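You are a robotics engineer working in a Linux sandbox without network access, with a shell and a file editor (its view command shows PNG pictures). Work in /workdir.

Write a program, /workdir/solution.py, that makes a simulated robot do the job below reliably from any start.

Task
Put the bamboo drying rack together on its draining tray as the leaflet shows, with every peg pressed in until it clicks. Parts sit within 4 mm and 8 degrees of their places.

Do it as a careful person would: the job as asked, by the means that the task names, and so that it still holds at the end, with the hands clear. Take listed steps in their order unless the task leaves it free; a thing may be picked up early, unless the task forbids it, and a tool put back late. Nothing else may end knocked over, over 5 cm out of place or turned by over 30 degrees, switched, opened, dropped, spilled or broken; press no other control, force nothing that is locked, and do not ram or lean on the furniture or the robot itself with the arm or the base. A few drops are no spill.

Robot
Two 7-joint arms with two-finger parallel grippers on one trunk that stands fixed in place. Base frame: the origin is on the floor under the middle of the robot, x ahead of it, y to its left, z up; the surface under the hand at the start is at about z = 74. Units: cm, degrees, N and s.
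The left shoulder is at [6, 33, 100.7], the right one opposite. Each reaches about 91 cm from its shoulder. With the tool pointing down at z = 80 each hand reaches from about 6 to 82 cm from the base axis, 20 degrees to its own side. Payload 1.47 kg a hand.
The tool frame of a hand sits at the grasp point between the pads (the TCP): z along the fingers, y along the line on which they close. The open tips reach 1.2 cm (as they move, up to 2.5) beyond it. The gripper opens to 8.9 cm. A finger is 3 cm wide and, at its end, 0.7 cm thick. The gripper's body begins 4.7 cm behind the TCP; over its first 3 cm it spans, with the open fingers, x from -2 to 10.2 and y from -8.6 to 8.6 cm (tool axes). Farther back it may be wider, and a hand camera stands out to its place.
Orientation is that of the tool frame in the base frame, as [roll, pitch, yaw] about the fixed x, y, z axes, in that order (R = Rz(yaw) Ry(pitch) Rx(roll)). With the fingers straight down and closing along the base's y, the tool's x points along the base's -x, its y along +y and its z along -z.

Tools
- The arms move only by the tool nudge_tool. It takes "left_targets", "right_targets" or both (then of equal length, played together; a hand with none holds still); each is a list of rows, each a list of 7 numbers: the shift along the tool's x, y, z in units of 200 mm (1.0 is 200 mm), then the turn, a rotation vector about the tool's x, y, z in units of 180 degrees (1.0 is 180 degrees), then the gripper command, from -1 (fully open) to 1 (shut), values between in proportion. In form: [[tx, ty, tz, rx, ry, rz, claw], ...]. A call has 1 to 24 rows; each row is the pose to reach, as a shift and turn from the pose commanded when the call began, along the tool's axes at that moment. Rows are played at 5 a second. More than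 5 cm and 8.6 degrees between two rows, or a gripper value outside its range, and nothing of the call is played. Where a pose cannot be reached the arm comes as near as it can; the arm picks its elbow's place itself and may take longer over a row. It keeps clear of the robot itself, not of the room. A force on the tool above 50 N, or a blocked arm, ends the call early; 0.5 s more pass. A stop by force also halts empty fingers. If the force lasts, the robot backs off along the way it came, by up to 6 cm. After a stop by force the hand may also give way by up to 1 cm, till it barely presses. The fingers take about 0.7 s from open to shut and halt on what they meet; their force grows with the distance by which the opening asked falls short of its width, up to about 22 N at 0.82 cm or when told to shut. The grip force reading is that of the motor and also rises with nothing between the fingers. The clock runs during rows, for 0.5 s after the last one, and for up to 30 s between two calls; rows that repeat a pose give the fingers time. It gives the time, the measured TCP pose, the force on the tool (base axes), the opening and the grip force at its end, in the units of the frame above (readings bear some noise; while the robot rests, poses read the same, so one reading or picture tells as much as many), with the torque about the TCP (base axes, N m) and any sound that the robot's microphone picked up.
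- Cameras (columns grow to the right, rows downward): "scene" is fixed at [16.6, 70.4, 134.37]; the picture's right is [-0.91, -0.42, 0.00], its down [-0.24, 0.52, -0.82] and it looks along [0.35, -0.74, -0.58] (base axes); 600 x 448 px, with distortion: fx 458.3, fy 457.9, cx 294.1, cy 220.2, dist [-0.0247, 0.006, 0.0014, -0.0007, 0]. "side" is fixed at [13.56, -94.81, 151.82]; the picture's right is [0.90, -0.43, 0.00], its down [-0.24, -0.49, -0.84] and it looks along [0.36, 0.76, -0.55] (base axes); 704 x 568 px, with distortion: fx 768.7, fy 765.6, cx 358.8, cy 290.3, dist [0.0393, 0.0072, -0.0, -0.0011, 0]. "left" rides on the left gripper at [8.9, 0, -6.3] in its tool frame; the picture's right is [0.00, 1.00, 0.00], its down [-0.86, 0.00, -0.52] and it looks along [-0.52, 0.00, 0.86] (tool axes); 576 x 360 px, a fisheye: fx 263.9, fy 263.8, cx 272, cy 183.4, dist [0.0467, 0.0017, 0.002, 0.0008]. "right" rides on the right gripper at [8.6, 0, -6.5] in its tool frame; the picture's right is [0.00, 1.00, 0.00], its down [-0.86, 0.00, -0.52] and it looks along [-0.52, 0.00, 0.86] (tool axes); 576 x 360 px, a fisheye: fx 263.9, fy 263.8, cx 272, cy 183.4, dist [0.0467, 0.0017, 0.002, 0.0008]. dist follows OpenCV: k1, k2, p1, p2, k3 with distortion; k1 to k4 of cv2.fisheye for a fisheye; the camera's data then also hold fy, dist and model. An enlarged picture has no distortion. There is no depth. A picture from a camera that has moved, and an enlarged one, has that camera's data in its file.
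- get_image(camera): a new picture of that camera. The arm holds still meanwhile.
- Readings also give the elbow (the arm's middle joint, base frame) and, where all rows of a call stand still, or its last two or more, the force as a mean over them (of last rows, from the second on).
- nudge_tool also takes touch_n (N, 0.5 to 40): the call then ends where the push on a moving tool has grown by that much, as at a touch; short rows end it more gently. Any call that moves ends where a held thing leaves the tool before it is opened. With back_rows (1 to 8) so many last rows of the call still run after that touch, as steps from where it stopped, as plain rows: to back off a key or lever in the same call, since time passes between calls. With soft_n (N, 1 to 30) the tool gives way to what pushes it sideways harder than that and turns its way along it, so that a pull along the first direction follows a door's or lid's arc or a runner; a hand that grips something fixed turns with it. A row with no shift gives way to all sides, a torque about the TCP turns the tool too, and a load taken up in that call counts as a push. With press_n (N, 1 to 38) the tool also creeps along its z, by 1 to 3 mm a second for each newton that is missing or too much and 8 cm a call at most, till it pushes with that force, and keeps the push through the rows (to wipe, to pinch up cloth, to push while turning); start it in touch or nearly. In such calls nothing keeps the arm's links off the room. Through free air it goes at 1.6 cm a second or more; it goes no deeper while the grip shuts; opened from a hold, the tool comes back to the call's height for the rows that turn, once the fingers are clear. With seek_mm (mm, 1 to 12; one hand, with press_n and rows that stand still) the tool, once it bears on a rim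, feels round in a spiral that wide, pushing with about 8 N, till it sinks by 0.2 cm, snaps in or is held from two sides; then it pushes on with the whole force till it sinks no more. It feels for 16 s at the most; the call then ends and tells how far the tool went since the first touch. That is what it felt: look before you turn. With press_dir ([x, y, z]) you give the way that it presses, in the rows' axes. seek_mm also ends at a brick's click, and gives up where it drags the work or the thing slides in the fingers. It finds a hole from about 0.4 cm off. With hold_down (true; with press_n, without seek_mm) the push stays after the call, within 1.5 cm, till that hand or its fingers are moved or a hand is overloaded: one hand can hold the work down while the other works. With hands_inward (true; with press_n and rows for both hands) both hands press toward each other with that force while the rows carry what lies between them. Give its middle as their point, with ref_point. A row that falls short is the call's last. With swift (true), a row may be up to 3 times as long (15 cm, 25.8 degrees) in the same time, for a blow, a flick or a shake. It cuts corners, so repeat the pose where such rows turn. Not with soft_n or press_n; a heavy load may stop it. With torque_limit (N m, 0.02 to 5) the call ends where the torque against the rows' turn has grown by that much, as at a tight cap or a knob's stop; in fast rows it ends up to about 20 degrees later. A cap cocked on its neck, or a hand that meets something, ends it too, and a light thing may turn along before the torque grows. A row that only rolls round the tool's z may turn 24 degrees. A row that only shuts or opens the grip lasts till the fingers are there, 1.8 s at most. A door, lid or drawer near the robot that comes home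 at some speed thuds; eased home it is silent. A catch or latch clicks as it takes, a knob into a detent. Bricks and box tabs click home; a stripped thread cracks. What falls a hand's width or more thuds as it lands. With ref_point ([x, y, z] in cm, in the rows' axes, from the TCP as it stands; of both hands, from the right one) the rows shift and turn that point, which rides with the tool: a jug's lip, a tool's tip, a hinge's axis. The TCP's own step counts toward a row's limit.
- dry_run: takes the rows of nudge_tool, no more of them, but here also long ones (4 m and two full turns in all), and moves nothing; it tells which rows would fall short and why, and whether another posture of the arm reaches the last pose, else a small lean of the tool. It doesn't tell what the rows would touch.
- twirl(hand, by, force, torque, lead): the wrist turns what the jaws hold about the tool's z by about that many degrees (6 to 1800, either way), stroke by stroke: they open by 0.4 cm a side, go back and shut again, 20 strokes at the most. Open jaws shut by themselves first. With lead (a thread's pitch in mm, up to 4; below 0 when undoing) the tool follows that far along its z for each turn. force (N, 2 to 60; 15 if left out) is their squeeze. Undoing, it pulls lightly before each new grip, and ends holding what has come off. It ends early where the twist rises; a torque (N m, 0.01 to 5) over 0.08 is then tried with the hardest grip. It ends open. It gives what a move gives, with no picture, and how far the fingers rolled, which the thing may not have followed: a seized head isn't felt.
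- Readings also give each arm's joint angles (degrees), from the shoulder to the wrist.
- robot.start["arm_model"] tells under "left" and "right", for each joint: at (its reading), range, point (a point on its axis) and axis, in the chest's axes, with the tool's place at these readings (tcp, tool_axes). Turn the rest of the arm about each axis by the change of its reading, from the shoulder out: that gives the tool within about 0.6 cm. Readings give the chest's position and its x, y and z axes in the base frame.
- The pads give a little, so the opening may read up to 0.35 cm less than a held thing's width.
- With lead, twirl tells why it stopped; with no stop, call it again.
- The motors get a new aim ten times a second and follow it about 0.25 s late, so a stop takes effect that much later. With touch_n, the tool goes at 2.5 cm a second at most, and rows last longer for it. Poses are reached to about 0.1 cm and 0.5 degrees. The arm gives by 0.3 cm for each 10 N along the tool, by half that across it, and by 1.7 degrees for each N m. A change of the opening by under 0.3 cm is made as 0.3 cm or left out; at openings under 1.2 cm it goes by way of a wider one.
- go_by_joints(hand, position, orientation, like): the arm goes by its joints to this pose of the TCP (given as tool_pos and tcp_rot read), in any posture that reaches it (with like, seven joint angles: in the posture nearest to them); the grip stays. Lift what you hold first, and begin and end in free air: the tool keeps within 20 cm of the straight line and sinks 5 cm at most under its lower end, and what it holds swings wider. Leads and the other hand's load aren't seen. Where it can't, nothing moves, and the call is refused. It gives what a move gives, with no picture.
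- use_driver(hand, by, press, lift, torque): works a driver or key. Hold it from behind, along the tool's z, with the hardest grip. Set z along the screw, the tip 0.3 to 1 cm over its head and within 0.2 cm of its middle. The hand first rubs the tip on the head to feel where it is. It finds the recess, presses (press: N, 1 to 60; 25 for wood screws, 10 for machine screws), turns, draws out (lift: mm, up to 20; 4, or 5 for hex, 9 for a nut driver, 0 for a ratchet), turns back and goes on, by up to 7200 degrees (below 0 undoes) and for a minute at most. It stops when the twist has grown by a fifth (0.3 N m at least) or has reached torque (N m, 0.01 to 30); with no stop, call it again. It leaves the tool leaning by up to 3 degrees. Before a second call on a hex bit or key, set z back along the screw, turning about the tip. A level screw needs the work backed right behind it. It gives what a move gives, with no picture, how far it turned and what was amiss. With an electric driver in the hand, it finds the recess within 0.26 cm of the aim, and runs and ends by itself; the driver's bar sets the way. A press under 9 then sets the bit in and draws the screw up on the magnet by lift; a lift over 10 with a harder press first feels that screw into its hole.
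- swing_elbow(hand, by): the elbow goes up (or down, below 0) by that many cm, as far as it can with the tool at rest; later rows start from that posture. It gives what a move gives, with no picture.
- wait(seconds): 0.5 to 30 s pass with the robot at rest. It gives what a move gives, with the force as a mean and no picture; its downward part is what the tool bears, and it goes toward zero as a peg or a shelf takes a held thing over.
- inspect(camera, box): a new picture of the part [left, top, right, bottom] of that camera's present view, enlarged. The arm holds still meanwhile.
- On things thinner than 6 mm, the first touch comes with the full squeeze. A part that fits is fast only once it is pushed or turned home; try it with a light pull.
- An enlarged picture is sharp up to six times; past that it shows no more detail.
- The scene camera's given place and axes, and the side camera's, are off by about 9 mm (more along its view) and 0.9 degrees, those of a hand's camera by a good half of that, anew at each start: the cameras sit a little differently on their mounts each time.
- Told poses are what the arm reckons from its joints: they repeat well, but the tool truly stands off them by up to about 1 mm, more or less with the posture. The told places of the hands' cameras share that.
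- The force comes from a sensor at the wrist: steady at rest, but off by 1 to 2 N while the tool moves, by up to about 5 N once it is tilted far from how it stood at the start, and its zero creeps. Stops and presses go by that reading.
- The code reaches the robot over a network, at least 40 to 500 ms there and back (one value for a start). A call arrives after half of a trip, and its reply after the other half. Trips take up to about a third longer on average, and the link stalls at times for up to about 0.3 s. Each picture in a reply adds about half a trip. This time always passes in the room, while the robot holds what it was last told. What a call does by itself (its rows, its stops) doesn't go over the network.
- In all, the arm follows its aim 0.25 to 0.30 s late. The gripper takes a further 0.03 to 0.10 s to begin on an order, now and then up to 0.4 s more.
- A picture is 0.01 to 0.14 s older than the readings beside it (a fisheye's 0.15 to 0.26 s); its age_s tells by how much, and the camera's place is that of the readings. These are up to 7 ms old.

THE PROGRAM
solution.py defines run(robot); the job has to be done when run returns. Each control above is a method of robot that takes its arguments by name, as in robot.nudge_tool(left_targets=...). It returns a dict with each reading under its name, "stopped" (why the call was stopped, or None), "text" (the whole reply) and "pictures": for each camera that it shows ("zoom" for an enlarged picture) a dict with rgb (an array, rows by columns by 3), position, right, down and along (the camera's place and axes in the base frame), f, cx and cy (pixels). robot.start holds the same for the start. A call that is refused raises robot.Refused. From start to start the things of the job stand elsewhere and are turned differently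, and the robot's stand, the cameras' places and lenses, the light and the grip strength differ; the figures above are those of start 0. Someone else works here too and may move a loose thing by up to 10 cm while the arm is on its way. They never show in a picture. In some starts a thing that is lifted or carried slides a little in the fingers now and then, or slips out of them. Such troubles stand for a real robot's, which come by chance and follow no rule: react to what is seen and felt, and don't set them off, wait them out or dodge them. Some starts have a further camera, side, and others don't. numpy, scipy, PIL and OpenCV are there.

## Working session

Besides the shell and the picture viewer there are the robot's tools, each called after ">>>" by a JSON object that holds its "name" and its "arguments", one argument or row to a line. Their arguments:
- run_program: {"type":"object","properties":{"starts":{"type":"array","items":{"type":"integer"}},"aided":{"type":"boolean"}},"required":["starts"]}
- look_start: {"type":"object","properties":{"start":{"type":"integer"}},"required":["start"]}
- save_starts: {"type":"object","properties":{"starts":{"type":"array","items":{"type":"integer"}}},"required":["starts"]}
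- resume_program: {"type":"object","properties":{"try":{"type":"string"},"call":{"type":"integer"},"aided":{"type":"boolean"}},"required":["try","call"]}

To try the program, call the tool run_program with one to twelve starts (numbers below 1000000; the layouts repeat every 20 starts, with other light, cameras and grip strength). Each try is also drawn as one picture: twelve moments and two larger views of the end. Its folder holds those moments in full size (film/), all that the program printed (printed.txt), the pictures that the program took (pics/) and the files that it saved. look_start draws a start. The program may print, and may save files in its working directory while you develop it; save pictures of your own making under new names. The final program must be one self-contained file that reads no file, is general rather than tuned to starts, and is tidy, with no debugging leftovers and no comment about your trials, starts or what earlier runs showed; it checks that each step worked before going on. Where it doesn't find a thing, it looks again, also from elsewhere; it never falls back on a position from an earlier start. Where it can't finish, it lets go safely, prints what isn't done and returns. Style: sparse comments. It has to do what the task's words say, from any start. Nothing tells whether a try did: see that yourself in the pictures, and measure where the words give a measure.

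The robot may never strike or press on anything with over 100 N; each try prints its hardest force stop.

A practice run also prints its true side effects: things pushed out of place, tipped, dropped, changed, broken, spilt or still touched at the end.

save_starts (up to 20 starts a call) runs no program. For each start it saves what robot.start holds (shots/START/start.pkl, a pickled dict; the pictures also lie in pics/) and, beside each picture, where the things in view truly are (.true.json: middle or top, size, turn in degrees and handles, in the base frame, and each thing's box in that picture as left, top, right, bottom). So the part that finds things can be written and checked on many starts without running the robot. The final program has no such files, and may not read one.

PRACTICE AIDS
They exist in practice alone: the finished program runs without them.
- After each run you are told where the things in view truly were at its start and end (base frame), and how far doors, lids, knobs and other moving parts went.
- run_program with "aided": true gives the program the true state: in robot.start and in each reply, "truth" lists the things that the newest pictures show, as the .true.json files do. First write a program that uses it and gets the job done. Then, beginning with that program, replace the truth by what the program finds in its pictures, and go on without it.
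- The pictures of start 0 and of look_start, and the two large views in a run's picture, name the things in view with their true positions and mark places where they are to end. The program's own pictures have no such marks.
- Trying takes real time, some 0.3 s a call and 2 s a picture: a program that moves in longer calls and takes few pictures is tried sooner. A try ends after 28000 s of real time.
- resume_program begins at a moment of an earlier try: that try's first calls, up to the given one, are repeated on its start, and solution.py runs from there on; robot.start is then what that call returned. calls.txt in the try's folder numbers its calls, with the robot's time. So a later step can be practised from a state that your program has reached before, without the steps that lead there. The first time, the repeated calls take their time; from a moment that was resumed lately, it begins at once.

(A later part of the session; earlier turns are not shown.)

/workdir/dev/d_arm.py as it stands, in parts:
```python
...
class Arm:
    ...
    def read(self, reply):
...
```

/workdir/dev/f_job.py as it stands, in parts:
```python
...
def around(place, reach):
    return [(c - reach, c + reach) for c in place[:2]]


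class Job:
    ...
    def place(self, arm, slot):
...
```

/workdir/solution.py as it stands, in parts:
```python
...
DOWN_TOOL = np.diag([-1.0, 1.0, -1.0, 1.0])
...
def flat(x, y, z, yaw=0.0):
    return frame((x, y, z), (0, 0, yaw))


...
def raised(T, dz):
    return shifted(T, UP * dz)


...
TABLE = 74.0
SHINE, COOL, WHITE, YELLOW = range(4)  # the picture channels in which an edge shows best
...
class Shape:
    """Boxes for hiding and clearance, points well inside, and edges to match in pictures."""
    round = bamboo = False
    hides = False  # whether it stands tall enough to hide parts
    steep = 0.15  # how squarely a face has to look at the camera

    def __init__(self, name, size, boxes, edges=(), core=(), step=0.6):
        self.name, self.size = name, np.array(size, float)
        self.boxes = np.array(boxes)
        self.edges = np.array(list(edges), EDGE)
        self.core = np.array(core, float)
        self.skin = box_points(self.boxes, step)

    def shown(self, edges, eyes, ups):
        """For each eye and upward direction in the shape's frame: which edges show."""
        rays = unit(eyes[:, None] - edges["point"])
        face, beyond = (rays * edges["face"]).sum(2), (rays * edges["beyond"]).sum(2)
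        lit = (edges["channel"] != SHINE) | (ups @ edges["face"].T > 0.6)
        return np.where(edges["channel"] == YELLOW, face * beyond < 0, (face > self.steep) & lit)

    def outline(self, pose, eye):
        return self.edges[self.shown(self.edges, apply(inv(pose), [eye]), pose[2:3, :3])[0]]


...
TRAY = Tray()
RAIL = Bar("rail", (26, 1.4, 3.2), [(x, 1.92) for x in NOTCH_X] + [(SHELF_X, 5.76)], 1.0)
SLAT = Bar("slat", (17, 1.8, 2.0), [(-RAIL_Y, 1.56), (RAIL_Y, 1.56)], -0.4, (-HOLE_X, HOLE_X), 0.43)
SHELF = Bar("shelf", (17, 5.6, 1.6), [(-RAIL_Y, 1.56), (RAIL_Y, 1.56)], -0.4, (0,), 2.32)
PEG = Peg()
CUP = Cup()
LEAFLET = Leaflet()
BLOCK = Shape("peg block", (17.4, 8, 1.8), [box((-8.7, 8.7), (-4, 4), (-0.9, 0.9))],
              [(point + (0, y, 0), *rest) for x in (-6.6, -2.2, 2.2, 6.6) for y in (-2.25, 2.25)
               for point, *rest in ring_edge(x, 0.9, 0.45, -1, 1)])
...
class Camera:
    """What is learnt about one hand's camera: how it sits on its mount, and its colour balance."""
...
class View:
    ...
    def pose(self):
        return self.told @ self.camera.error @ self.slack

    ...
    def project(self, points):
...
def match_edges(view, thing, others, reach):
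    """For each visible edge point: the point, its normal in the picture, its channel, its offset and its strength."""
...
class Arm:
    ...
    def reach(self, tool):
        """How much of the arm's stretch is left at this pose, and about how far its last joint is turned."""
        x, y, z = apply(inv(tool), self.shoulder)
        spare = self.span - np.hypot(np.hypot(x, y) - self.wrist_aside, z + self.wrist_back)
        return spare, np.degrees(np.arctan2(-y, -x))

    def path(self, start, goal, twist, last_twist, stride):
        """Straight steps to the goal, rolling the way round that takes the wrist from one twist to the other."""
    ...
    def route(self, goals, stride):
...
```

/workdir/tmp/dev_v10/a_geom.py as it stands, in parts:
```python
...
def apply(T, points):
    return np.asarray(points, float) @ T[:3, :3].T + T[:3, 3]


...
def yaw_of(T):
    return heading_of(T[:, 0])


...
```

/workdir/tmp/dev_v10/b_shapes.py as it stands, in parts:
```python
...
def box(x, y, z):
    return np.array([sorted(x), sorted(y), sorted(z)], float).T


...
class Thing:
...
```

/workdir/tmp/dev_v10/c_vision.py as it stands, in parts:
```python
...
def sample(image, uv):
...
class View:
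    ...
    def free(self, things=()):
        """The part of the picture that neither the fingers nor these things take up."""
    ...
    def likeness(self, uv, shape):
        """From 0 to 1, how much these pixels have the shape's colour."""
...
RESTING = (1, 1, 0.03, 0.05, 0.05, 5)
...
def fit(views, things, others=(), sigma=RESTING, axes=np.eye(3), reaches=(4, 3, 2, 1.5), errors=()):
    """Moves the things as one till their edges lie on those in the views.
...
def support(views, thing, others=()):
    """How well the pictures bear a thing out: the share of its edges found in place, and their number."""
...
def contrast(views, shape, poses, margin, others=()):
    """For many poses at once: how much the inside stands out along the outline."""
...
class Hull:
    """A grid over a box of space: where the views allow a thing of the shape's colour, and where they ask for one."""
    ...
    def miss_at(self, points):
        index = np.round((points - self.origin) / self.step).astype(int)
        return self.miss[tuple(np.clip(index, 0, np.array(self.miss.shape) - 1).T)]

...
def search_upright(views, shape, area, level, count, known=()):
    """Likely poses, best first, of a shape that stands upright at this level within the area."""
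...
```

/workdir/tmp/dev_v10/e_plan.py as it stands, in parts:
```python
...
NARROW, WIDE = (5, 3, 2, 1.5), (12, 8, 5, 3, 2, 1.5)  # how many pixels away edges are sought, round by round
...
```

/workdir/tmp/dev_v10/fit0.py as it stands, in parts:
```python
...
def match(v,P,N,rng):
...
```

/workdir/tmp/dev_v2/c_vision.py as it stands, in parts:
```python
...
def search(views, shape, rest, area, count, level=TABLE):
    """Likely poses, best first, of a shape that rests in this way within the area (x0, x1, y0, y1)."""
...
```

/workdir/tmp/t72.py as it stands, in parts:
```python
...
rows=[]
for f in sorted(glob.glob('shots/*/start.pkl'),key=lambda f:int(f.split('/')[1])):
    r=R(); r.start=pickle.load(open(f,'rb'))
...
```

```bash
cd /workdir; export OMP_NUM_THREADS=1; cat > tmp/t73.py <<'E'
import pickle,glob,sys,numpy as np,cv2
sys.path.insert(0,'.')
from solution import *
class R: pass
lo=int(sys.argv[1])
for f in sorted(glob.glob('shots/*/start.pkl'),key=lambda f:int(f.split('/')[1])):
    n=int(f.split('/')[1])
    if n<lo: continue
    r=R(); r.start=pickle.load(open(f,'rb'))
    out=[]
    for side in ('left','right'):
        a=Arm(r,side)
        home = flat(38, 42 * a.sign, TABLE + 32, 90 * a.sign) @ DOWN_TOOL
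        st=a.route([raised(a.aim, max(0, TABLE + 24 - a.aim[2, 3])), home],4)
        im=np.asarray(r.start['pictures'][side]['rgb'],float)[60:250,130:420]
        m=np.median(im.reshape(-1,3),0)
        out.append(f"{np.round(a.pose[:3,3]).astype(int).tolist()} J{np.round(a.joints[[0,2,6]]).astype(int).tolist()} tw{a.reach(a.pose)[1]:.0f} n{len(st)} c{m.astype(int).tolist()}".replace(', ',','))
    print(n,*out)
E
python tmp/t73.py 3000
```

```text
3000 [44,16,105] J[40,-14,-152] tw-155 n13 c[134,119,99] [42,-27,105] J[85,-53,-137] tw171 n13 c[125,124,109]
3001 [43,18,103] J[39,-15,-154] tw-157 n13 c[135,118,100] [43,-18,105] J[83,-50,-139] tw158 n13 c[147,130,107]
3002 [45,22,98] J[82,-57,-145] tw-164 n13 c[118,98,77] [43,-17,100] J[83,-52,-141] tw157 n13 c[136,108,88]
3003 [44,13,106] J[58,-28,-148] tw-153 n13 c[121,107,86] [43,-18,100] J[82,-51,-139] tw158 n13 c[106,88,68]
3004 [42,20,106] J[38,-15,-155] tw-160 n13 c[98,76,55] [46,-66,105] J[-29,-12,139] tw-140 n35 c[207,192,158]
3005 [44,25,103] J[73,-49,-147] tw-167 n13 c[106,100,85] [44,-15,100] J[83,-52,-141] tw155 n13 c[103,91,81]
3006 [43,17,102] J[39,-14,-153] tw-157 n13 c[130,116,98] [43,-17,103] J[82,-50,-140] tw157 n13 c[132,118,107]
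3007 [44,16,105] J[40,-14,-152] tw-155 n13 c[128,123,106] [42,-19,108] J[82,-47,-140] tw159 n13 c[102,90,78]
3008 [43,17,104] J[40,-14,-153] tw-156 n13 c[113,100,77] [34,-62,102] J[-17,-25,141] tw-135 n35 c[223,205,166]
3009 [45,11,99] J[28,2,-150] tw-150 n13 c[129,117,94] [51,-23,99] J[9,4,-168] tw168 n13 c[126,110,93]
3010 [43,18,103] J[73,-43,-143] tw-158 n13 c[145,130,108] [34,-62,108] J[-54,8,133] tw-134 n35 c[248,230,190]
3011 [48,24,100] J[89,-65,-145] tw-168 n13 c[152,130,108] [62,-21,97] J[-27,49,-155] tw168 n13 c[164,140,112]
3012 [42,19,103] J[39,-15,-154] tw-159 n13 c[118,105,88] [43,-16,104] J[83,-50,-141] tw156 n13 c[133,118,104]
3013 [44,13,100] J[40,-12,-151] tw-153 n13 c[104,93,83] [42,-19,103] J[81,-49,-139] tw159 n13 c[112,96,80]
3014 [42,19,104] J[39,-15,-154] tw-158 n13 c[132,122,105] [43,-17,104] J[82,-49,-140] tw157 n13 c[138,118,95]
3015 [44,15,100] J[40,-13,-152] tw-154 n13 c[123,117,101] [57,-23,98] J[-56,88,-141] tw169 n13 c[150,125,94]
3016 [48,30,103] J[75,-60,-157] tw-175 n13 c[135,120,96] [46,-21,100] J[94,-65,-139] tw163 n13 c[143,123,99]
3017 [45,12,103] J[44,-14,-150] tw-152 n13 c[116,95,71] [45,-30,100] J[77,-58,-147] tw175 n13 c[137,114,85]
3018 [39,6,106] J[36,4,-141] tw-140 n13 c[129,108,73] [43,-32,101] J[73,-54,-147] tw179 n13 c[150,123,94]
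3019 [45,11,99] J[26,3,-151] tw-151 n13 c[99,96,83] [57,-32,98] J[112,-89,-149] tw179 n13 c[121,100,75]
```

```bash
cd /workdir; sed -n '350,470p' runs/036_start2117/log.txt | grep -v -E "observe peg|look" | cut -c1-175 | head -70; grep -c SEEK runs/036_start2117/log.txt; grep -E "^==|SEEK|found|lose|HANDOVER|DRAG" runs/036_start2117/log.txt | sed -n '22,200p' | cut -c1-90 | tr '\n' ';'
```

```text
   observe slat at [50.47, 19.33, 75.0] d[0.15, -0.08, -0.0, -0.0, 0.0, -0.52] s0.92/186 
   held slat at [54.98, 2.11, 80.51] d[-0.04, -0.1, -0.01, 0.0, -0.09, 0.03] s0.90 
   held slat at [54.98, 2.11, 80.54] d[0.04, -0.1, 0.04, 0.0, -0.01, -0.03] s0.92 loose 
  #130 t580 l 2r  p[54.93, 1.86, 81.16] F[0.4, 0.4, -0.4] w1.82 g28 J[27.0, 32.0, 6.0, 101.0, -4.0, 48.0, 36.0] 
  #131 t584 l 19r {'touch_n': 5} p[54.97, 1.85, 78.92] F[0.5, 0.5, 0.4] w1.82 g28 J[27.0, 34.0, 6.0, 101.0, -4.0, 45.0, 35.0] stopped in row 18 (left hand): the force on the t
   short -0.05
  #132 t586 l 2r  p[54.96, 1.85, 78.92] F[0.2, 0.4, -0.1] w3.4 g0 J[27.0, 34.0, 6.0, 101.0, -4.0, 45.0, 35.0] 
  #133 t587 l 4r  p[54.97, 1.85, 82.96] F[0.3, 0.3, -0.3] w3.4 g0 J[27.0, 30.0, 7.0, 100.0, -4.0, 50.0, 35.0] 
  #134 t589 l 4r  p[54.97, 1.85, 86.97] F[0.3, 0.1, -0.4] w8.88 g0 J[27.0, 27.0, 7.0, 98.0, -3.0, 56.0, 35.0] 
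   observe tray at [54.91, -8.74, 74.0] d[0.05, -0.04, 0.0, -0.01, -0.0, 0.08] s0.84/627 0.04 
   verify slat 1 0.9 [0.07, -0.03, -0.03, 0.07, -0.05, 0.06]
== slat 2
 plan left slat [36.3, 20.7, 75.0] face0 c0.0 tips[0.0, 0.0, -0.6] (39.8 -67 ln0) o3.3
  #136 t594 l 16r  p[36.21, 20.67, 84.82] F[0.5, 0.1, -0.1] w8.88 g0 J[18.0, -16.0, 4.0, 155.0, 1.0, 41.0, -68.0] 
   observe slat at [45.2, 21.31, 75.01] d[-0.25, 0.02, 0.01, -0.0, -0.0, 0.38] s0.96/191 
   observe slat at [50.29, 19.34, 75.0] d[-0.17, 0.01, -0.0, -0.0, -0.0, 0.49] s0.99/211 
   observe slat at [36.27, 20.63, 75.01] d[-0.02, -0.08, 0.01, 0.0, -0.0, 0.04] s0.87/192 
  #138 t599 l 18r {'touch_n': 6} p[36.29, 20.64, 77.64] F[0.1, 0.6, 1.2] w3.27 g0 J[18.0, -3.0, 4.0, 158.0, 1.0, 25.0, -68.0] stopped in row 18 (left hand): the force on the t
   lose slat [36.27, 20.63, 75.0]
TROUBLE in take: the fingers met something
  #139 t601 l 4r  p[36.24, 20.64, 83.64] F[0.2, 0.4, -0.2] w3.27 g0 J[18.0, -14.0, 4.0, 156.0, 2.0, 38.0, -69.0] 
== slat 2
 SEEK slat [36.3, 20.6, 75.0]
  #140 t604 l 13r  p[34.93, 21.13, 92.2] F[0.5, 0.3, -0.2] w8.88 g0 J[7.0, -31.0, 14.0, 153.0, 9.0, 56.0, -8.0] 
   observe slat at [45.18, 21.16, 75.0] d[-0.02, -0.15, 0.0, -0.0, -0.0, -0.18] s0.98/162 
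   observe slat at [50.25, 19.17, 75.0] d[-0.05, -0.17, -0.0, -0.0, -0.0, -0.26] s0.93/44 
  #142 t609 l 15r  p[36.24, 19.19, 92.15] F[0.5, 0.2, -0.4] w8.88 g0 J[-17.0, -30.0, 40.0, 147.0, 20.0, 60.0, 96.0] 
   observe slat at [45.24, 21.18, 75.01] d[0.05, 0.01, 0.01, -0.0, 0.0, 0.5] s0.73/372 
   observe slat at [50.45, 19.19, 75.0] d[0.21, 0.02, 0.0, -0.0, -0.0, 0.11] s0.94/254 
  #144 t614 l 15r  p[36.79, 20.49, 92.15] F[0.3, 0.1, -0.3] w8.88 g0 J[6.0, -24.0, 16.0, 147.0, 8.0, 57.0, -14.0] 
  #145 t618 l 14r  p[37.26, 21.73, 92.14] F[0.4, 0.2, -0.2] w8.88 g0 J[23.0, -23.0, -4.0, 147.0, 0.0, 57.0, -113.0] 
   observe slat at [45.22, 21.18, 75.02] d[-0.02, 0.01, 0.02, 0.0, -0.0, -0.21] s0.76/583 
   observe slat at [50.43, 19.22, 74.99] d[-0.03, 0.03, -0.01, 0.0, -0.0, -0.04] s0.92/464 
  #147 t624 l 22r  p[35.03, 19.84, 92.17] F[0.3, 0.3, -0.4] w8.88 g0 J[-6.0, -32.0, 30.0, 151.0, 16.0, 57.0, 44.0] 
   observe shelf at [62.8, 21.31, 74.84] d[0.0, -0.04, 0.04, -0.0, -0.02, -0.22] s0.90/420 
   observe slat at [45.26, 21.16, 75.0] d[0.05, -0.02, 0.0, -0.0, -0.0, -0.09] s0.84/741 
   observe slat at [50.42, 19.2, 75.0] d[-0.01, -0.02, -0.0, -0.0, -0.0, 0.01] s0.90/566 
   turnabout slat 0.85 0.7
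   found slat [31.78, 12.01, 75.0, 0.0, 0.0, 85.74] 0.85
 plan left slat [31.8, 12.0, 75.0] face0 c0.0 tips[0.0, 0.0, -0.6] (39.2 -55 ln0) o3.3
  #149 t636 l 19r  p[31.81, 12.04, 84.8] F[0.4, 0.2, -0.3] w8.88 g0 J[23.0, -16.0, 17.0, 154.0, 7.0, 41.0, -60.0] 
   observe slat at [45.25, 21.28, 75.0] d[-0.01, 0.11, 0.0, 0.0, -0.0, 0.08] s0.88/114 
   observe slat at [50.35, 19.31, 75.0] d[-0.07, 0.11, 0.0, -0.0, -0.0, 0.16] s0.98/133 
   observe slat at [31.85, 12.1, 75.0] d[0.06, 0.09, -0.0, -0.01, 0.0, 0.07] s0.90/192 
  #151 t642 l 18r {'touch_n': 6} p[31.84, 12.13, 76.8] F[0.6, 0.4, -0.3] w3.27 g0 J[21.0, -0.0, 18.0, 157.0, 0.0, 23.0, -55.0] 
  #152 t644 l 2r  p[31.84, 12.13, 76.82] F[0.5, 0.6, 0.1] w1.82 g28 J[21.0, -0.0, 18.0, 157.0, 0.0, 23.0, -56.0] 
   observe slat at [45.32, 21.3, 75.0] d[0.06, 0.02, 0.0, 0.0, -0.0, -0.33] s0.94/84 
   observe slat at [50.33, 19.26, 75.0] d[-0.02, -0.05, -0.0, -0.0, -0.0, 0.08] s0.91/89 
   held slat at [31.78, 12.16, 75.01] d[-0.05, 0.07, -0.01, 0.0, -0.08, 0.37] s0.97 
   amiss 0.97 0.98 0.01
  #154 t648 l 16r  p[54.95, -2.51, 82.34] F[0.7, 0.3, -0.7] w1.82 g28 J[30.0, 35.0, 7.0, 93.0, -6.0, 52.0, 40.0] 
   observe tray at [54.88, -8.78, 74.0] d[-0.03, -0.04, 0.0, -0.0, -0.01, -0.07] s0.83/601 0.07 
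   observe shelf at [62.8, 21.26, 74.8] d[-0.0, -0.04, -0.0, 0.0, -0.0, 0.2] s0.85/33 
   observe slat at [50.49, 19.24, 75.0] d[0.15, -0.02, -0.0, -0.0, 0.0, -0.5] s0.93/144 
   held slat at [54.87, -2.47, 80.53] d[-0.07, -0.1, -0.0, 0.0, 0.12, 0.03] s0.92 
  #156 t651 l 2r  p[55.0, -2.58, 81.15] F[0.5, 0.1, -0.7] w1.82 g28 J[30.0, 36.0, 7.0, 93.0, -5.0, 51.0, 39.0] 
  #157 t654 l 19r {'touch_n': 5} p[55.08, -2.58, 79.76] F[0.4, 0.6, -0.6] w1.82 g28 J[30.0, 38.0, 7.0, 93.0, -6.0, 50.0, 39.0] stopped in row 13 (left hand): the force on the 
   short 0.75
  #158 t660 l 21r {'touch_n': 15} p[54.94, -2.6, 79.51] F[0.2, 0.8, -0.3] w1.82 g28 J[30.0, 38.0, 7.0, 93.0, -6.0, 49.0, 40.0] 
  #159 t662 l 8r {'touch_n': 5} p[55.02, -2.67, 79.35] F[0.2, 0.5, 0.4] w1.82 g28 J[30.0, 38.0, 7.0, 93.0, -6.0, 49.0, 39.0] stopped in row 6 (left hand): the force on the too
   short 0.34
  #160 t666 l 21r {'touch_n': 15} p[54.99, -2.53, 79.06] F[0.9, -0.1, -0.5] w1.82 g28 J[30.0, 38.0, 7.0, 94.0, -6.0, 48.0, 40.0] 
  #161 t668 l 5r {'touch_n': 5} p[55.0, -2.58, 79.01] F[0.6, 0.3, 0.9] w1.82 g28 J[30.0, 38.0, 7.0, 94.0, -6.0, 48.0, 40.0] stopped in row 4 (left hand): the force on the tool
   short 0.0
  #162 t670 l 2r  p[54.96, -2.55, 78.96] F[0.4, 0.1, -0.1] w3.4 g0 J[30.0, 38.0, 7.0, 94.0, -6.0, 48.0, 40.0] 
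  #163 t671 l 3r  p[54.95, -2.56, 82.95] F[0.4, -0.1, -0.4] w3.4 g0 J[30.0, 34.0, 7.0, 93.0, -5.0, 53.0, 39.0] 
  #164 t673 l 4r  p[54.85, -2.56, 87.01] F[0.2, 0.2, -0.2] w8.88 g0 J[30.0, 31.0, 8.0, 91.0, -5.0, 58.0, 39.0] 
   observe tray at [54.99, -8.82, 74.0] d[0.12, -0.04, -0.0, -0.01, 0.0, 0.05] s0.89/761 0.01 
   verify slat 2 0.94 [-0.02, 0.04, -0.0, -0.02, 0.02, 0.1]
== slat 3
8
 SEEK rail [43.0, -34.7, 74.0]; SEEK rail [43.0, 17.3, 74.0];   found rail [31.6, -1.99, 75.6, 0.0, 0.0, 92.38] 0.68;== near rail;== slat 1;== slat 2;   lose slat [36.27, 20.63, 75.0];== slat 2; SEEK slat [36.3, 20.6, 75.0];   found slat [31.78, 12.01, 75.0, 0.0, 0.0, 85.74] 0.85;== slat 3;== slat 4;== cup shelf;== far peg of slat 1;== near peg of slat 1;== far peg of slat 2;== near peg of slat 2;== far peg of slat 3;== near peg of slat 3;== far peg of slat 4;== near peg of slat 4;== cup;== CHECK;
```

```bash
cd /workdir; export OMP_NUM_THREADS=1; grep -E "found|SEEK|SURVEY|turnabout|^==|look|lose|rail" runs/036_start2117/log.txt | sed -n '1,110p' | grep -v -E "peg \[|turnabout peg" | cut -c1-110 | sed 's/miss.*//' | tr '\n' ';' | cut -c1-4500; echo; grep -h "found rail" runs/0[23]*/log.txt | awk '{print $NF}' | sort -n | head -20 | tr '\n' ' '; echo; grep -h "found slat" runs/0[23]*/log.txt | awk '{print $NF}' | sort -n | head -20 | tr '\n' ' '
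cat > tmp/t74.py <<'E'
import pickle,cv2,numpy as np,sys
sys.path.insert(0,'.')
from solution import *
SH={s.name:s for s in (TRAY,RAIL,SLAT,SHELF,PEG,CUP,LEAFLET,BLOCK)}
def load(run):
    L=pickle.load(open(f'runs/{run}/looks.pkl','rb'))
    for l in L: l['pic']['rgb']=cv2.imdecode(l['pic']['rgb'],1)
    return L
def view(l,err=None):
    cam=Camera(); cam.error=l['error'] if err is None else err; cam.gains=l['gains']
    return View(l['pic'],cam,l['tool'],l['width'])
def draw(v,t,others):
    im=cv2.resize(np.ascontiguousarray(v.lens['rgb'][...,::-1]),None,fx=2,fy=2)
    p,n,c,o,w=match_edges(v,t,others,2)
    sl=np.maximum(1.2, 0.07 * v.lens["f"] / np.linalg.norm(p - v.eye, axis=1))
    for uv,ok,ch in zip(v.project(p),np.minimum(2*w,1)*(np.abs(o)<sl),c):
        cv2.circle(im,tuple(np.round(uv*2+0.5).astype(int)),2 if ch==YELLOW else 1,(0,255,0) if ok>0.5 else (0,0,255),-1)
    return im
E
```

```text
  #7 look 0 ;  #9 look 1 ;  #11 look 2 ;  #13 look 3 ;  #16 look 4 ;  #18 look 5 ;  #20 look 6 ;  #22 look 7 ;   turnabout cup 0.88 0;   found cup [38.66, -39.49, 79.0, 0.0, 0.0, -0.0] 0.88;   turnabout shelf 0.95 0.68;   found shelf [62.82, 21.42, 74.8, 0.0, 0.0, 1.75] 0.95;   turnabout rail 0.92 0.65;   found rail [38.9, -7.77, 75.6, 0.0, 0.0, -81.46] 0.92;   turnabout slat 0.99 0.87;   found slat [45.36, 21.32, 75.0, 0.0, 0.0, 91.98] 0.99;   turnabout slat 0.98 0.85;   found slat [40.85, 16.84, 75.0, 0.0, 0.0, 94.53] 0.98;   turnabout slat 0.96 0.84;   found slat [50.46, 19.33, 75.0, 0.0, 0.0, 90.53] 0.96;   turnabout slat 0.96 0.83;   found slat [36.43, 20.66, 75.0, 0.0, 0.0, 90.43] 0.96;== far rail; SEEK rail [55.0, -8.7, 74.0];  #26 look 8 ;  #28 look 9 ;   observe rail at [38.98, -7.93, 75.59] d[0.08, -0.16, -0.01, 0.01, 0.01, 0.5] s0.94/469 ;  #31 look 10 ;   observe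 rail at [38.98, -7.92, 75.58] d[-0.0, 0.01, -0.02, 0.01, 0.01, -0.02] s0.92/793 ;  #33 look 11 ;   observe rail at [38.99, -7.93, 75.58] d[0.01, -0.01, -0.02, 0.0, 0.01, -0.04] s0.92/1089 ; SEEK rail [65.0, -8.7, 74.0];  #35 look 12 ;  #37 look 13 ;  #40 look 14 ;  #42 look 15 ; SEEK rail [43.0, -8.7, 74.0];  #44 look 16 ;   observe rail at [38.95, -8.06, 75.59] d[-0.04, -0.12, -0.01, 0.0, 0.0, 0.13] s0.93/327 ;  #46 look 17 ;   observe rail at [39.01, -7.95, 75.64] d[0.06, 0.1, 0.04, -0.0, 0.0, -0.16] s0.89/603 ;  #49 look 18 ;   observe rail at [39.01, -7.99, 75.63] d[0.0, -0.04, 0.03, -0.0, 0.0, -0.01] s0.87/920 ;  #51 look 19 ;   observe rail at [39.01, -7.95, 75.61] d[-0.0, 0.04, 0.01, 0.0, 0.01, -0.02] s0.90/1200 ; SEEK rail [65.0, -34.7, 74.0];  #53 look 20 ;  #55 look 21 ;  #58 look 22 ;  #60 look 23 ; SEEK rail [65.0, 17.3, 74.0];  #63 look 24 ;  #65 look 25 ;  #68 look 26 ;  #70 look 27 ; SEEK rail [43.0, -34.7, 74.0];  #73 look 28 ;  #75 look 29 ;   observe rail at [38.93, -8.02, 75.6] d[-0.08, -0.07, 0.0, 0.0, 0.0, 0.11] s0.86/296 ;  #78 look 30 ;  #80 look 31 ; SEEK rail [43.0, 17.3, 74.0];  #83 look 32 ;  #85 look 33 ;  #88 look 34 ;   observe rail at [38.81, -7.86, 75.61] d[-0.12, 0.16, 0.01, -0.0, 0.0, -0.45] s0.81/518 ;  #90 look 35 ;   turnabout rail 0.68 0.46;   found rail [31.6, -1.99, 75.6, 0.0, 0.0, 92.38] 0.68; plan right rail [38.8, -7.9, 75.6] face0 c0.0 tips[0.0, 0.0, -0.9] (31.1 61 ln0) o2.9;  #93 look 36 ;   observe rail at [39.04, -7.91, 75.61] d[0.24, -0.04, 0.01, 0.0, -0.0, 0.35] s0.85/280 ;   observe rail at [31.7, -2.16, 75.6] d[0.09, -0.17, 0.0, -0.0, 0.0, 0.56] s0.72/206 ;  #96 look 37 ;   observe rail at [31.7, -2.29, 75.6] d[0.01, -0.13, 0.0, 0.0, 0.0, -0.07] s0.71/190 ;   held rail at [39.02, -7.87, 75.6] d[0.04, -0.02, -0.0, 0.01,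 0.11, -0.06] s0.79 ;   held rail at [39.01, -7.82, 75.7] d[-0.09, -0.02, 0.1, -0.02, -0.38, 0.05] s0.82 loose ;  #98 look 38 ;   held rail at [61.05, -8.79, 84.09] d[0.01, 0.06, -0.0, 0.01, -0.05, 0.03] s0.79 ;   held rail at [61.06, -8.77, 84.01] d[-0.03, 0.06, -0.09, -0.01, 0.41, -0.02] s0.82 loose ;  #104 look 39 ;   verify far rail 0.94 [-0.04, -0.03, -0.19, -0.02, -0.03, -0.09];== near rail; plan right rail [31.7, -2.3, 75.6] face0 c0.7 tips[0.0, 0.0, -0.9] (32.4 42 ln0) o2.9;  #106 look 40 ;   observe rail at [31.69, -2.09, 75.6] d[-0.01, 0.2, 0.0, 0.0, 0.0, 0.07] s0.90/259 ;  #109 look 41 ;   held rail at [31.71, -2.07, 75.6] d[0.03, 0.02, -0.0, 0.0, 0.17, 0.04] s0.84 ;   held rail at [31.71, -2.03, 75.73] d[0.06, -0.02, 0.13, 0.02, 0.3, -0.04] s0.86 loose ;  #112 look 42 ;   held rail at [49.05, -8.89, 84.17] d[0.0, 0.07, 0.0, 0.02, 0.2, -0.05] s0.82 ;   held rail at [49.05, -8.89, 84.17] d[0.01, -0.06, 0.0, 0.02, -0.24, 0.05] s0.82 loose ;  #120 look 43 ;

0.68 0.77 0.77 0.79 0.82 0.84 0.84 0.84 0.85 0.85 0.86 0.86 0.86 0.86 0.86 0.86 0.86 0.86 0.87 0.87 
0.72 0.76 0.81 0.82 0.83 0.83 0.84 0.84 0.84 0.85 0.85 0.85 0.85 0.85 0.86 0.86 0.87 0.88 0.88 0.88 
```

```bash
cd /workdir; export OMP_NUM_THREADS=1; cat > tmp/t75.py <<'E'
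exec(open('tmp/t74.py').read())
L=load('036_start2117')
err={l['side']:l['error'] for l in L}
th=[Thing(SH[a],p) for a,p,s in L[37]['things']]
rail=[t for t in th if t.shape is RAIL][1]; rail.pose=flat(31.7,-2.15,75.6,93)
ims=[]
for i in list(range(8))+[16,17,18,19]:
    v=view(L[i],err[L[i]['side']]); s=support([v],rail,th); print(i,L[i]['side'],np.round(v.eye),np.round(s,2))
    if s[1]>60: ims.append(draw(v,rail,th)[:, :])
V=[view(L[i],err[L[i]['side']]) for i in range(20)]
for name,vs,area in (('right',V[:4],((25,81),(-50,12))),('left',V[4:8],((25,81),(-28,33))),('seek',V[16:20],around((43,-8.7),17))):
    known=[t for t in th if t is not rail]
    P=search_upright(vs,RAIL,area,TABLE,6,known)
    print(name,[(np.round(p[:2,3],1).tolist(),round(yaw_of(p))) for p in P])
    t=Thing(RAIL,rail.pose); fit(vs,[t],known,RESTING,reaches=NARROW); print('  from truth',np.round(t.place,2),support(vs,t,known))
ims=[cv2.resize(i,None,fx=0.75,fy=0.75,interpolation=cv2.INTER_AREA) for i in ims[:4]]
while len(ims)<4: ims.append(ims[0]*0)
cv2.imwrite('tmp/a.png',np.vstack([np.hstack(ims[:2]),np.hstack(ims[2:])]))
E
python tmp/t75.py
```

```text
0 right [ 45. -14. 110.] [  0.74 157.  ]
1 right [ 52. -11. 109.] [  0.66 235.  ]
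2 right [ 58. -19. 107.] [  0.74 227.  ]
3 right [ 49. -39. 107.] [  0.72 155.  ]
4 left [ 46.  15. 108.] [ 0.96 23.  ]
5 left [ 50.  -6. 107.] [  0.58 327.  ]
6 left [ 57.   1. 106.] [  0.74 184.  ]
7 left [ 50.  20. 106.] [  0.63 219.  ]
16 right [ 50.  -4. 100.] [  0.45 330.  ]
17 right [ 37.  -4. 100.] [  0.74 141.  ]
18 right [ 45. -17. 100.] [  0.68 319.  ]
19 right [ 43.  -1. 100.] [  0.7 240. ]
right [([31.6, -2.3], 93), ([31.6, -2.0], -87), ([31.9, -6.5], 93), ([31.6, -6.2], -90), ([31.3, 2.5], -87), ([31.6, -0.2], -87)]
  from truth [31.62 -2.25 75.6 ] (np.float32(0.767871), 777)
left [([31.6, -2.2], 93), ([31.9, -1.6], -87), ([31.9, -6.4], 93), ([31.6, -5.5], -90), ([31.6, -4.0], -90), ([31.6, 0.2], -87)]
  from truth [31.58 -2.02 75.58] (np.float32(0.7544392), 760)
seek [([31.4, 2.8], -87), ([32.0, -1.8], -84), ([31.7, -0.2], -87), ([32.3, -5.9], -87), ([32.3, -6.5], 93), ([31.7, 1.3], -87)]
  from truth [31.64 -2.26 75.62] (np.float32(0.7313455), 1032)
```

View /workdir/tmp/a.png

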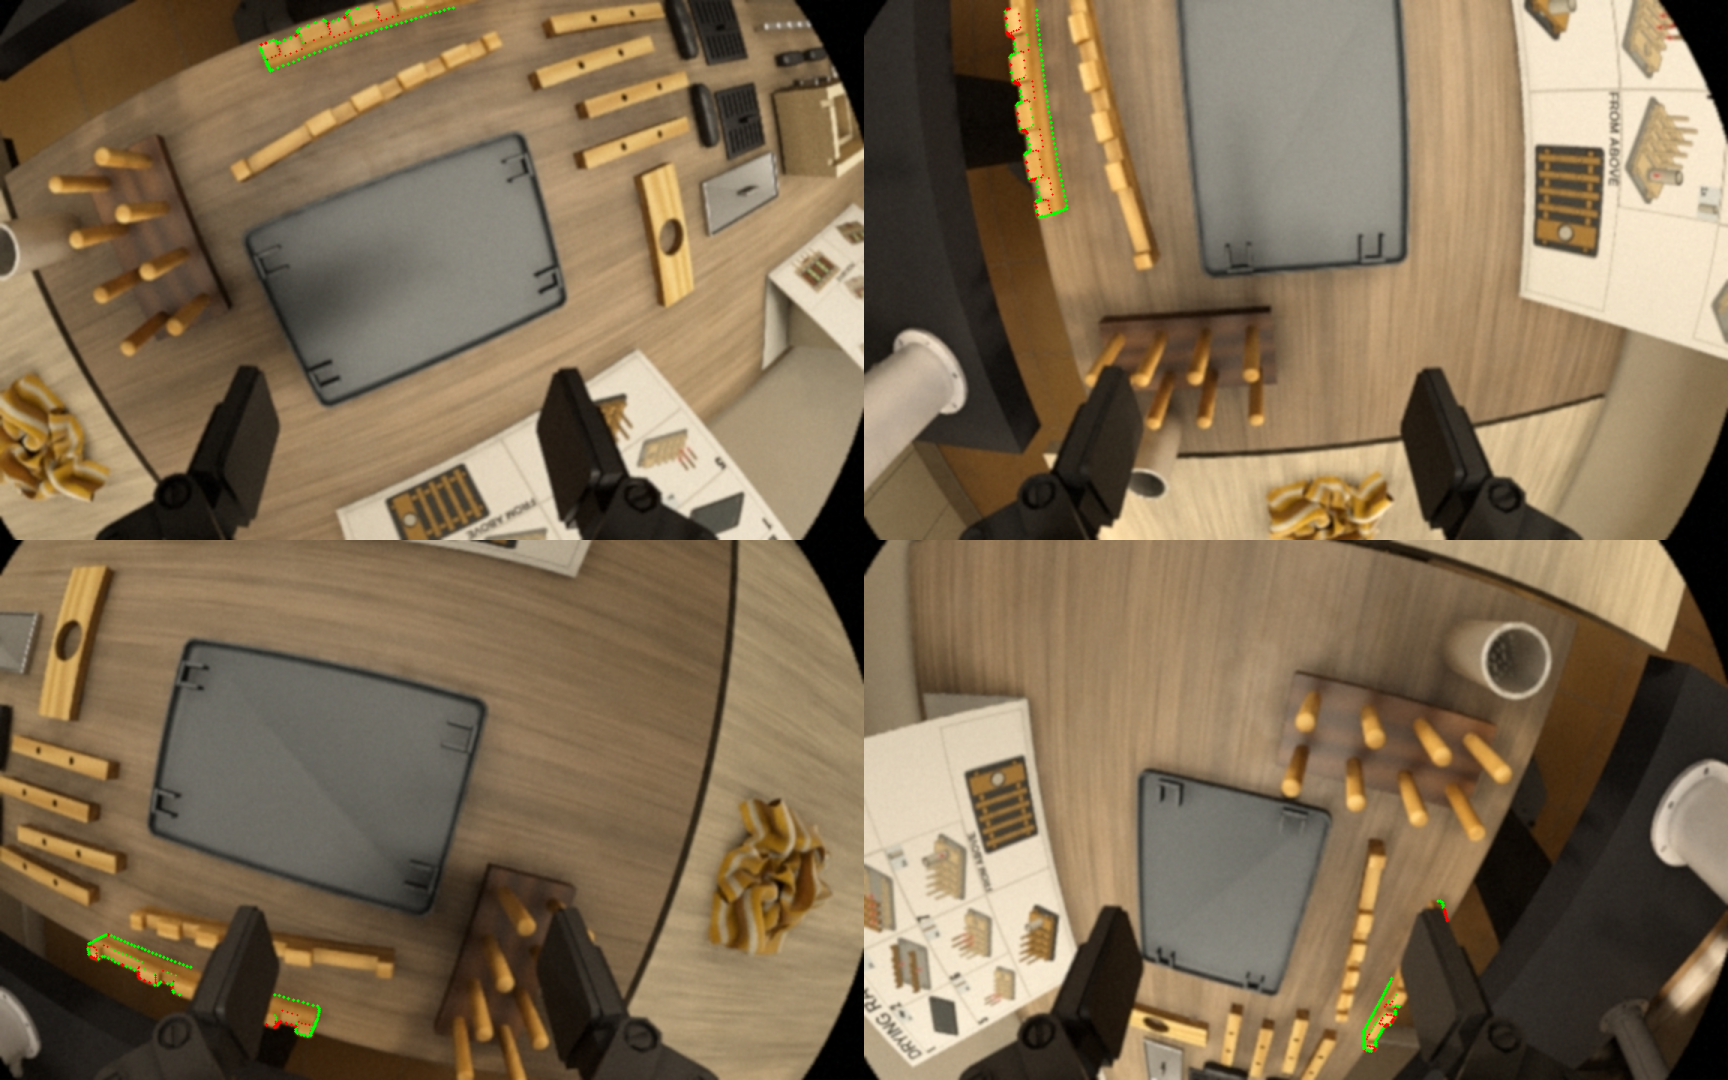

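```bash
cd /workdir; export OMP_NUM_THREADS=1; cat > tmp/t76.py <<'E'
exec(open('tmp/t74.py').read())
L=load('036_start2117')
err={l['side']:l['error'] for l in L}
th=[Thing(SH[a],p) for a,p,s in L[37]['things']]
rail=[t for t in th if t.shape is RAIL][1]; rail.pose=flat(31.65,-2.2,75.6,93)
known=[t for t in th if t is not rail]
V=[view(L[i],err[L[i]['side']]) for i in range(36)]
for k,tg in ((8,(55,-8.7)),(16,(43,-8.7)),(28,(43,-34.7)),(32,(43,17.3))):
    vs=V[k:k+4]; area=around(tg,17)
    h=Hull(vs,RAIL,box(*area,(75.6,75.6)),known)
    pts=apply(rail.pose,RAIL.core)
    print(k,np.round(h.miss_at(pts),2),'contrast',contrast(vs,RAIL,rail.pose[None],0.35,known))
    for v in vs:
        uv=v.project(pts); print('    ',np.round(np.where(sample(v.free(known),uv)>0.99,v.likeness(uv,RAIL),2),1))
    P=search_upright(vs,RAIL,area,TABLE,6,known)
    for p in P:
        t=Thing(RAIL,p); fit(vs,[t],known,RESTING,reaches=NARROW); print('  ',np.round(p[:2,3],1),round(yaw_of(p)),np.round(contrast(vs,RAIL,p[None],0.35,known),2),'->',np.round(t.place[:2],1),np.round(support(vs,t,known),2))
E
python tmp/t76.py
```

```text
8 [1.  1.  0.3 0.3 1.  1.  0.3 0.3] contrast [0.72321341]
     [1. 1. 1. 1. 1. 1. 1. 2.]
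     [2. 1. 2. 2. 2. 2. 2. 2.]
     [1. 1. 1. 1. 1. 1. 1. 1.]
     [2. 1. 1. 1. 1. 1. 1. 1.]
16 [0. 1. 0. 0. 0. 1. 0. 0.] contrast [0.70019846]
     [1. 1. 1. 1. 1. 1. 1. 1.]
     [2. 1. 2. 1. 2. 1. 2. 1.]
     [1. 1. 1. 1. 1. 1. 1. 1.]
     [2. 1. 1. 1. 2. 1. 1. 1.]
   [31.4  2.8] -87 [0.44] -> [31.4  2.8] [3.90e-01 8.95e+02]
   [32.  -1.8] -84 [0.4] -> [31.9 -1.5] [2.20e-01 9.97e+02]
   [31.7 -0.2] -87 [0.4] -> [31.5 -0.3] [3.00e-01 9.62e+02]
   [32.3 -5.9] -87 [0.39] -> [31.8 -5.9] [4.800e-01 1.091e+03]
   [32.3 -6.5] 93 [0.37] -> [31.9 -6.6] [4.500e-01 1.115e+03]
   [31.7  1.3] -87 [0.36] -> [31.5  1.1] [3.40e-01 9.42e+02]
28 [1.   0.65 0.65 0.64 1.   0.64 0.65 0.57] contrast [0.67057878]
     [1. 1. 1. 1. 1. 1. 1. 1.]
     [2. 2. 2. 2. 2. 2. 2. 2.]
     [2. 1. 2. 1. 2. 1. 2. 2.]
     [2. 1. 2. 1. 2. 1. 2. 2.]
   [ 64.3 -58.3] 144 [0.26] -> [ 64. -58.] [1.90e-01 6.68e+02]
   [ 61.1 -61.2] 126 [0.24] -> [ 60.9 -61.4] [1.30e-01 7.53e+02]
   [ 69.1 -55.9] 156 [0.23] -> [ 68.7 -55.8] [1.30e-01 4.38e+02]
   [ 59.9 -63.1] 102 [0.23] -> [ 59.9 -63. ] [2.00e-01 6.47e+02]
   [ 59.4 -58.8] 141 [0.22] -> [ 59.5 -58.8] [1.50e-01 8.19e+02]
   [ 63.5 -62.8] 108 [0.2] -> [ 63.1 -62.7] [1.70e-01 6.27e+02]
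32 [0. 0. 0. 0. 0. 0. 0. 0.] contrast [0.64536702]
     [1. 1. 1. 1. 1. 1. 1. 1.]
     [1. 1. 1. 1. 1. 1. 1. 1.]
     [2. 2. 2. 2. 2. 2. 2. 2.]
     [1. 2. 1. 2. 1. 2. 1. 2.]
   [31.4 -2.4] 93 [0.63] -> [31.5 -2.1] [6.80e-01 7.93e+02]
   [31.7 -6.6] 93 [0.5] -> [31.6 -6.5] [4.40e-01 6.82e+02]
   [ 32.  -10.8] 93 [0.38] -> [ 31.7 -11. ] [3.30e-01 6.14e+02]
   [30.5 10.6] 96 [0.27] -> [30.8 10.3] [2.100e-01 1.073e+03]
   [32.6 -3.6] 93 [0.22] -> [32.7 -3.2] [1.40e-01 7.56e+02]
   [32.9 -1.8] 90 [0.22] -> [32.9 -1.9] [2.60e-01 7.83e+02]
```

```bash
cd /workdir; cat > tmp/marg.py <<'E'
import glob,re,collections,sys
S=collections.defaultdict(list)
for f in sorted(glob.glob('runs/02[2-9]*/log.txt')+glob.glob('runs/03*/log.txt')+glob.glob('runs/04*/log.txt')):
    r=f.split('/')[1]; survey=True; best=None
    for l in open(f):
        w=l.split()
        if not w: continue
        if w[0]=='==': survey=False
        if w[0]=='found': S[('survey ' if survey else 'seek ')+w[1]].append((float(w[-1]),r))
        elif w[0]=='tray' : S['find tray'].append((float(w[-2]),r))
        elif w[0]=='verify':
            m=re.match(r'\s+verify (.*?) (\d\.\d+|\d) \[',l); k=m[1]; k='peg' if 'peg' in k else 'rail' if 'rail' in k else 'slat' if 'slat' in k else k
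            S['verify '+k].append((float(m[2]),r))
        elif w[0]=='observe':
            m=re.search(r' s(\d\.\d+)/(\d+)',l)
            if int(m[2])>0: S['track '+w[1]].append((float(m[1]),r))
        elif w[0]=='amiss': S['amiss'].append((float(w[1]),r))
for k in sorted(S):
    v=sorted(S[k]); seen={}
    for s,r in v: seen.setdefault(r,s)
    print(k,len(v),' '.join(f'{s}({r[:3]}_{r[9:]})' for r,s in list(seen.items())[:7]),'| p2 %.2f'%v[len(v)//50][0])
E
python tmp/marg.py
```

```text
amiss 441 0.62(029_609) 0.64(022_410) 0.68(023_418) 0.69(022_418) 0.69(035_1010) 0.7(022_402) 0.7(035_1001) | p2 0.71
find tray 114 0.77(033_818) 0.78(035_1018) 0.92(024_431) 0.93(025_431) 0.95(035_1013) 0.95(036_2111) 0.96(022_418) | p2 0.92
seek cup 7 0.74(036_2116) 0.85(024_431) 0.97(024_421) | p2 0.74
seek peg 116 0.68(029_617) 0.7(024_421) 0.7(024_431) 0.77(025_431) 0.8(032_481217) 0.8(032_707) 0.82(024_423) | p2 0.70
seek rail 11 0.68(036_2117) 0.77(025_437) 0.84(030_717) 0.86(036_2105) 0.91(032_715) 0.92(032_481217) 0.95(023_400) | p2 0.68
seek shelf 4 0.95(022_407) 0.96(033_818) 0.98(036_2108) 1.0(035_906) | p2 0.95
seek slat 44 0.72(033_805) 0.76(023_418) 0.82(033_802) 0.83(023_405) 0.83(033_818) 0.84(022_400) 0.84(033_811) | p2 0.72
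survey cup 57 0.78(022_400) 0.8(033_805) 0.83(033_811) 0.84(023_400) 0.84(036_2114) 0.87(022_410) 0.87(029_617) | p2 0.80
survey peg 457 0.67(033_818) 0.67(035_1013) 0.75(030_717) 0.78(030_715) 0.78(036_2108) 0.79(025_431) 0.79(032_715) | p2 0.83
survey rail 125 0.77(033_818) 0.82(036_2106) 0.84(029_617) 0.84(030_717) 0.86(022_407) 0.86(022_418) 0.86(023_418) | p2 0.84
survey shelf 57 0.87(030_715) 0.88(032_715) 0.9(025_432) 0.92(035_1013) 0.93(022_407) 0.93(030_719) 0.93(036_2114) | p2 0.88
survey slat 228 0.89(022_407) 0.89(023_418) 0.89(025_432) 0.91(024_421) 0.92(022_418) 0.93(030_717) 0.93(036_2112) | p2 0.92
track cup 728 0.05(024_431) 0.06(024_421) 0.29(024_423) 0.47(025_432) 0.57(022_410) 0.59(023_400) 0.59(036_2117) | p2 0.61
track peg 4392 0.0(023_400) 0.0(024_428) 0.0(029_609) 0.0(029_615) 0.0(029_617) 0.0(029_619) 0.02(023_402) | p2 0.59
track rail 342 0.0(023_405) 0.0(033_811) 0.01(033_805) 0.03(033_802) 0.05(023_402) 0.07(033_818) 0.16(030_709) | p2 0.16
track shelf 774 0.05(036_2108) 0.65(036_2114) 0.7(022_410) 0.74(024_431) 0.75(024_428) 0.75(030_715) 0.75(032_715) | p2 0.81
track slat 1486 0.11(024_428) 0.49(033_811) 0.51(023_402) 0.52(022_402) 0.67(032_707) 0.7(033_805) 0.72(036_2117) | p2 0.83
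track tray 2866 0.21(033_805) 0.3(024_431) 0.37(030_715) 0.48(024_421) 0.52(029_615) 0.57(030_717) 0.63(022_407) | p2 0.46
verify cup 100 0.46(024_423) 0.86(022_410) 0.89(035_1009) 0.91(036_2112) 0.94(035_1010) 0.95(036_2111) 0.95(036_2117) | p2 0.89
verify cup shelf 113 0.73(022_407) 0.81(022_418) 0.82(023_418) 0.82(024_423) 0.83(025_432) 0.84(024_431) 0.84(030_717) | p2 0.82
verify peg 416 0.46(022_410) 0.58(030_709) 0.58(032_481217) 0.67(022_405) 0.67(025_437) 0.68(023_400) 0.68(025_431) | p2 0.68
verify rail 227 0.76(024_421) 0.77(022_418) 0.78(024_431) 0.78(025_431) 0.79(023_418) 0.8(022_414) 0.81(036_2105) | p2 0.79
verify slat 443 0.77(023_418) 0.79(022_418) 0.79(025_431) 0.81(024_431) 0.83(022_407) 0.83(024_421) 0.84(030_715) | p2 0.83
```

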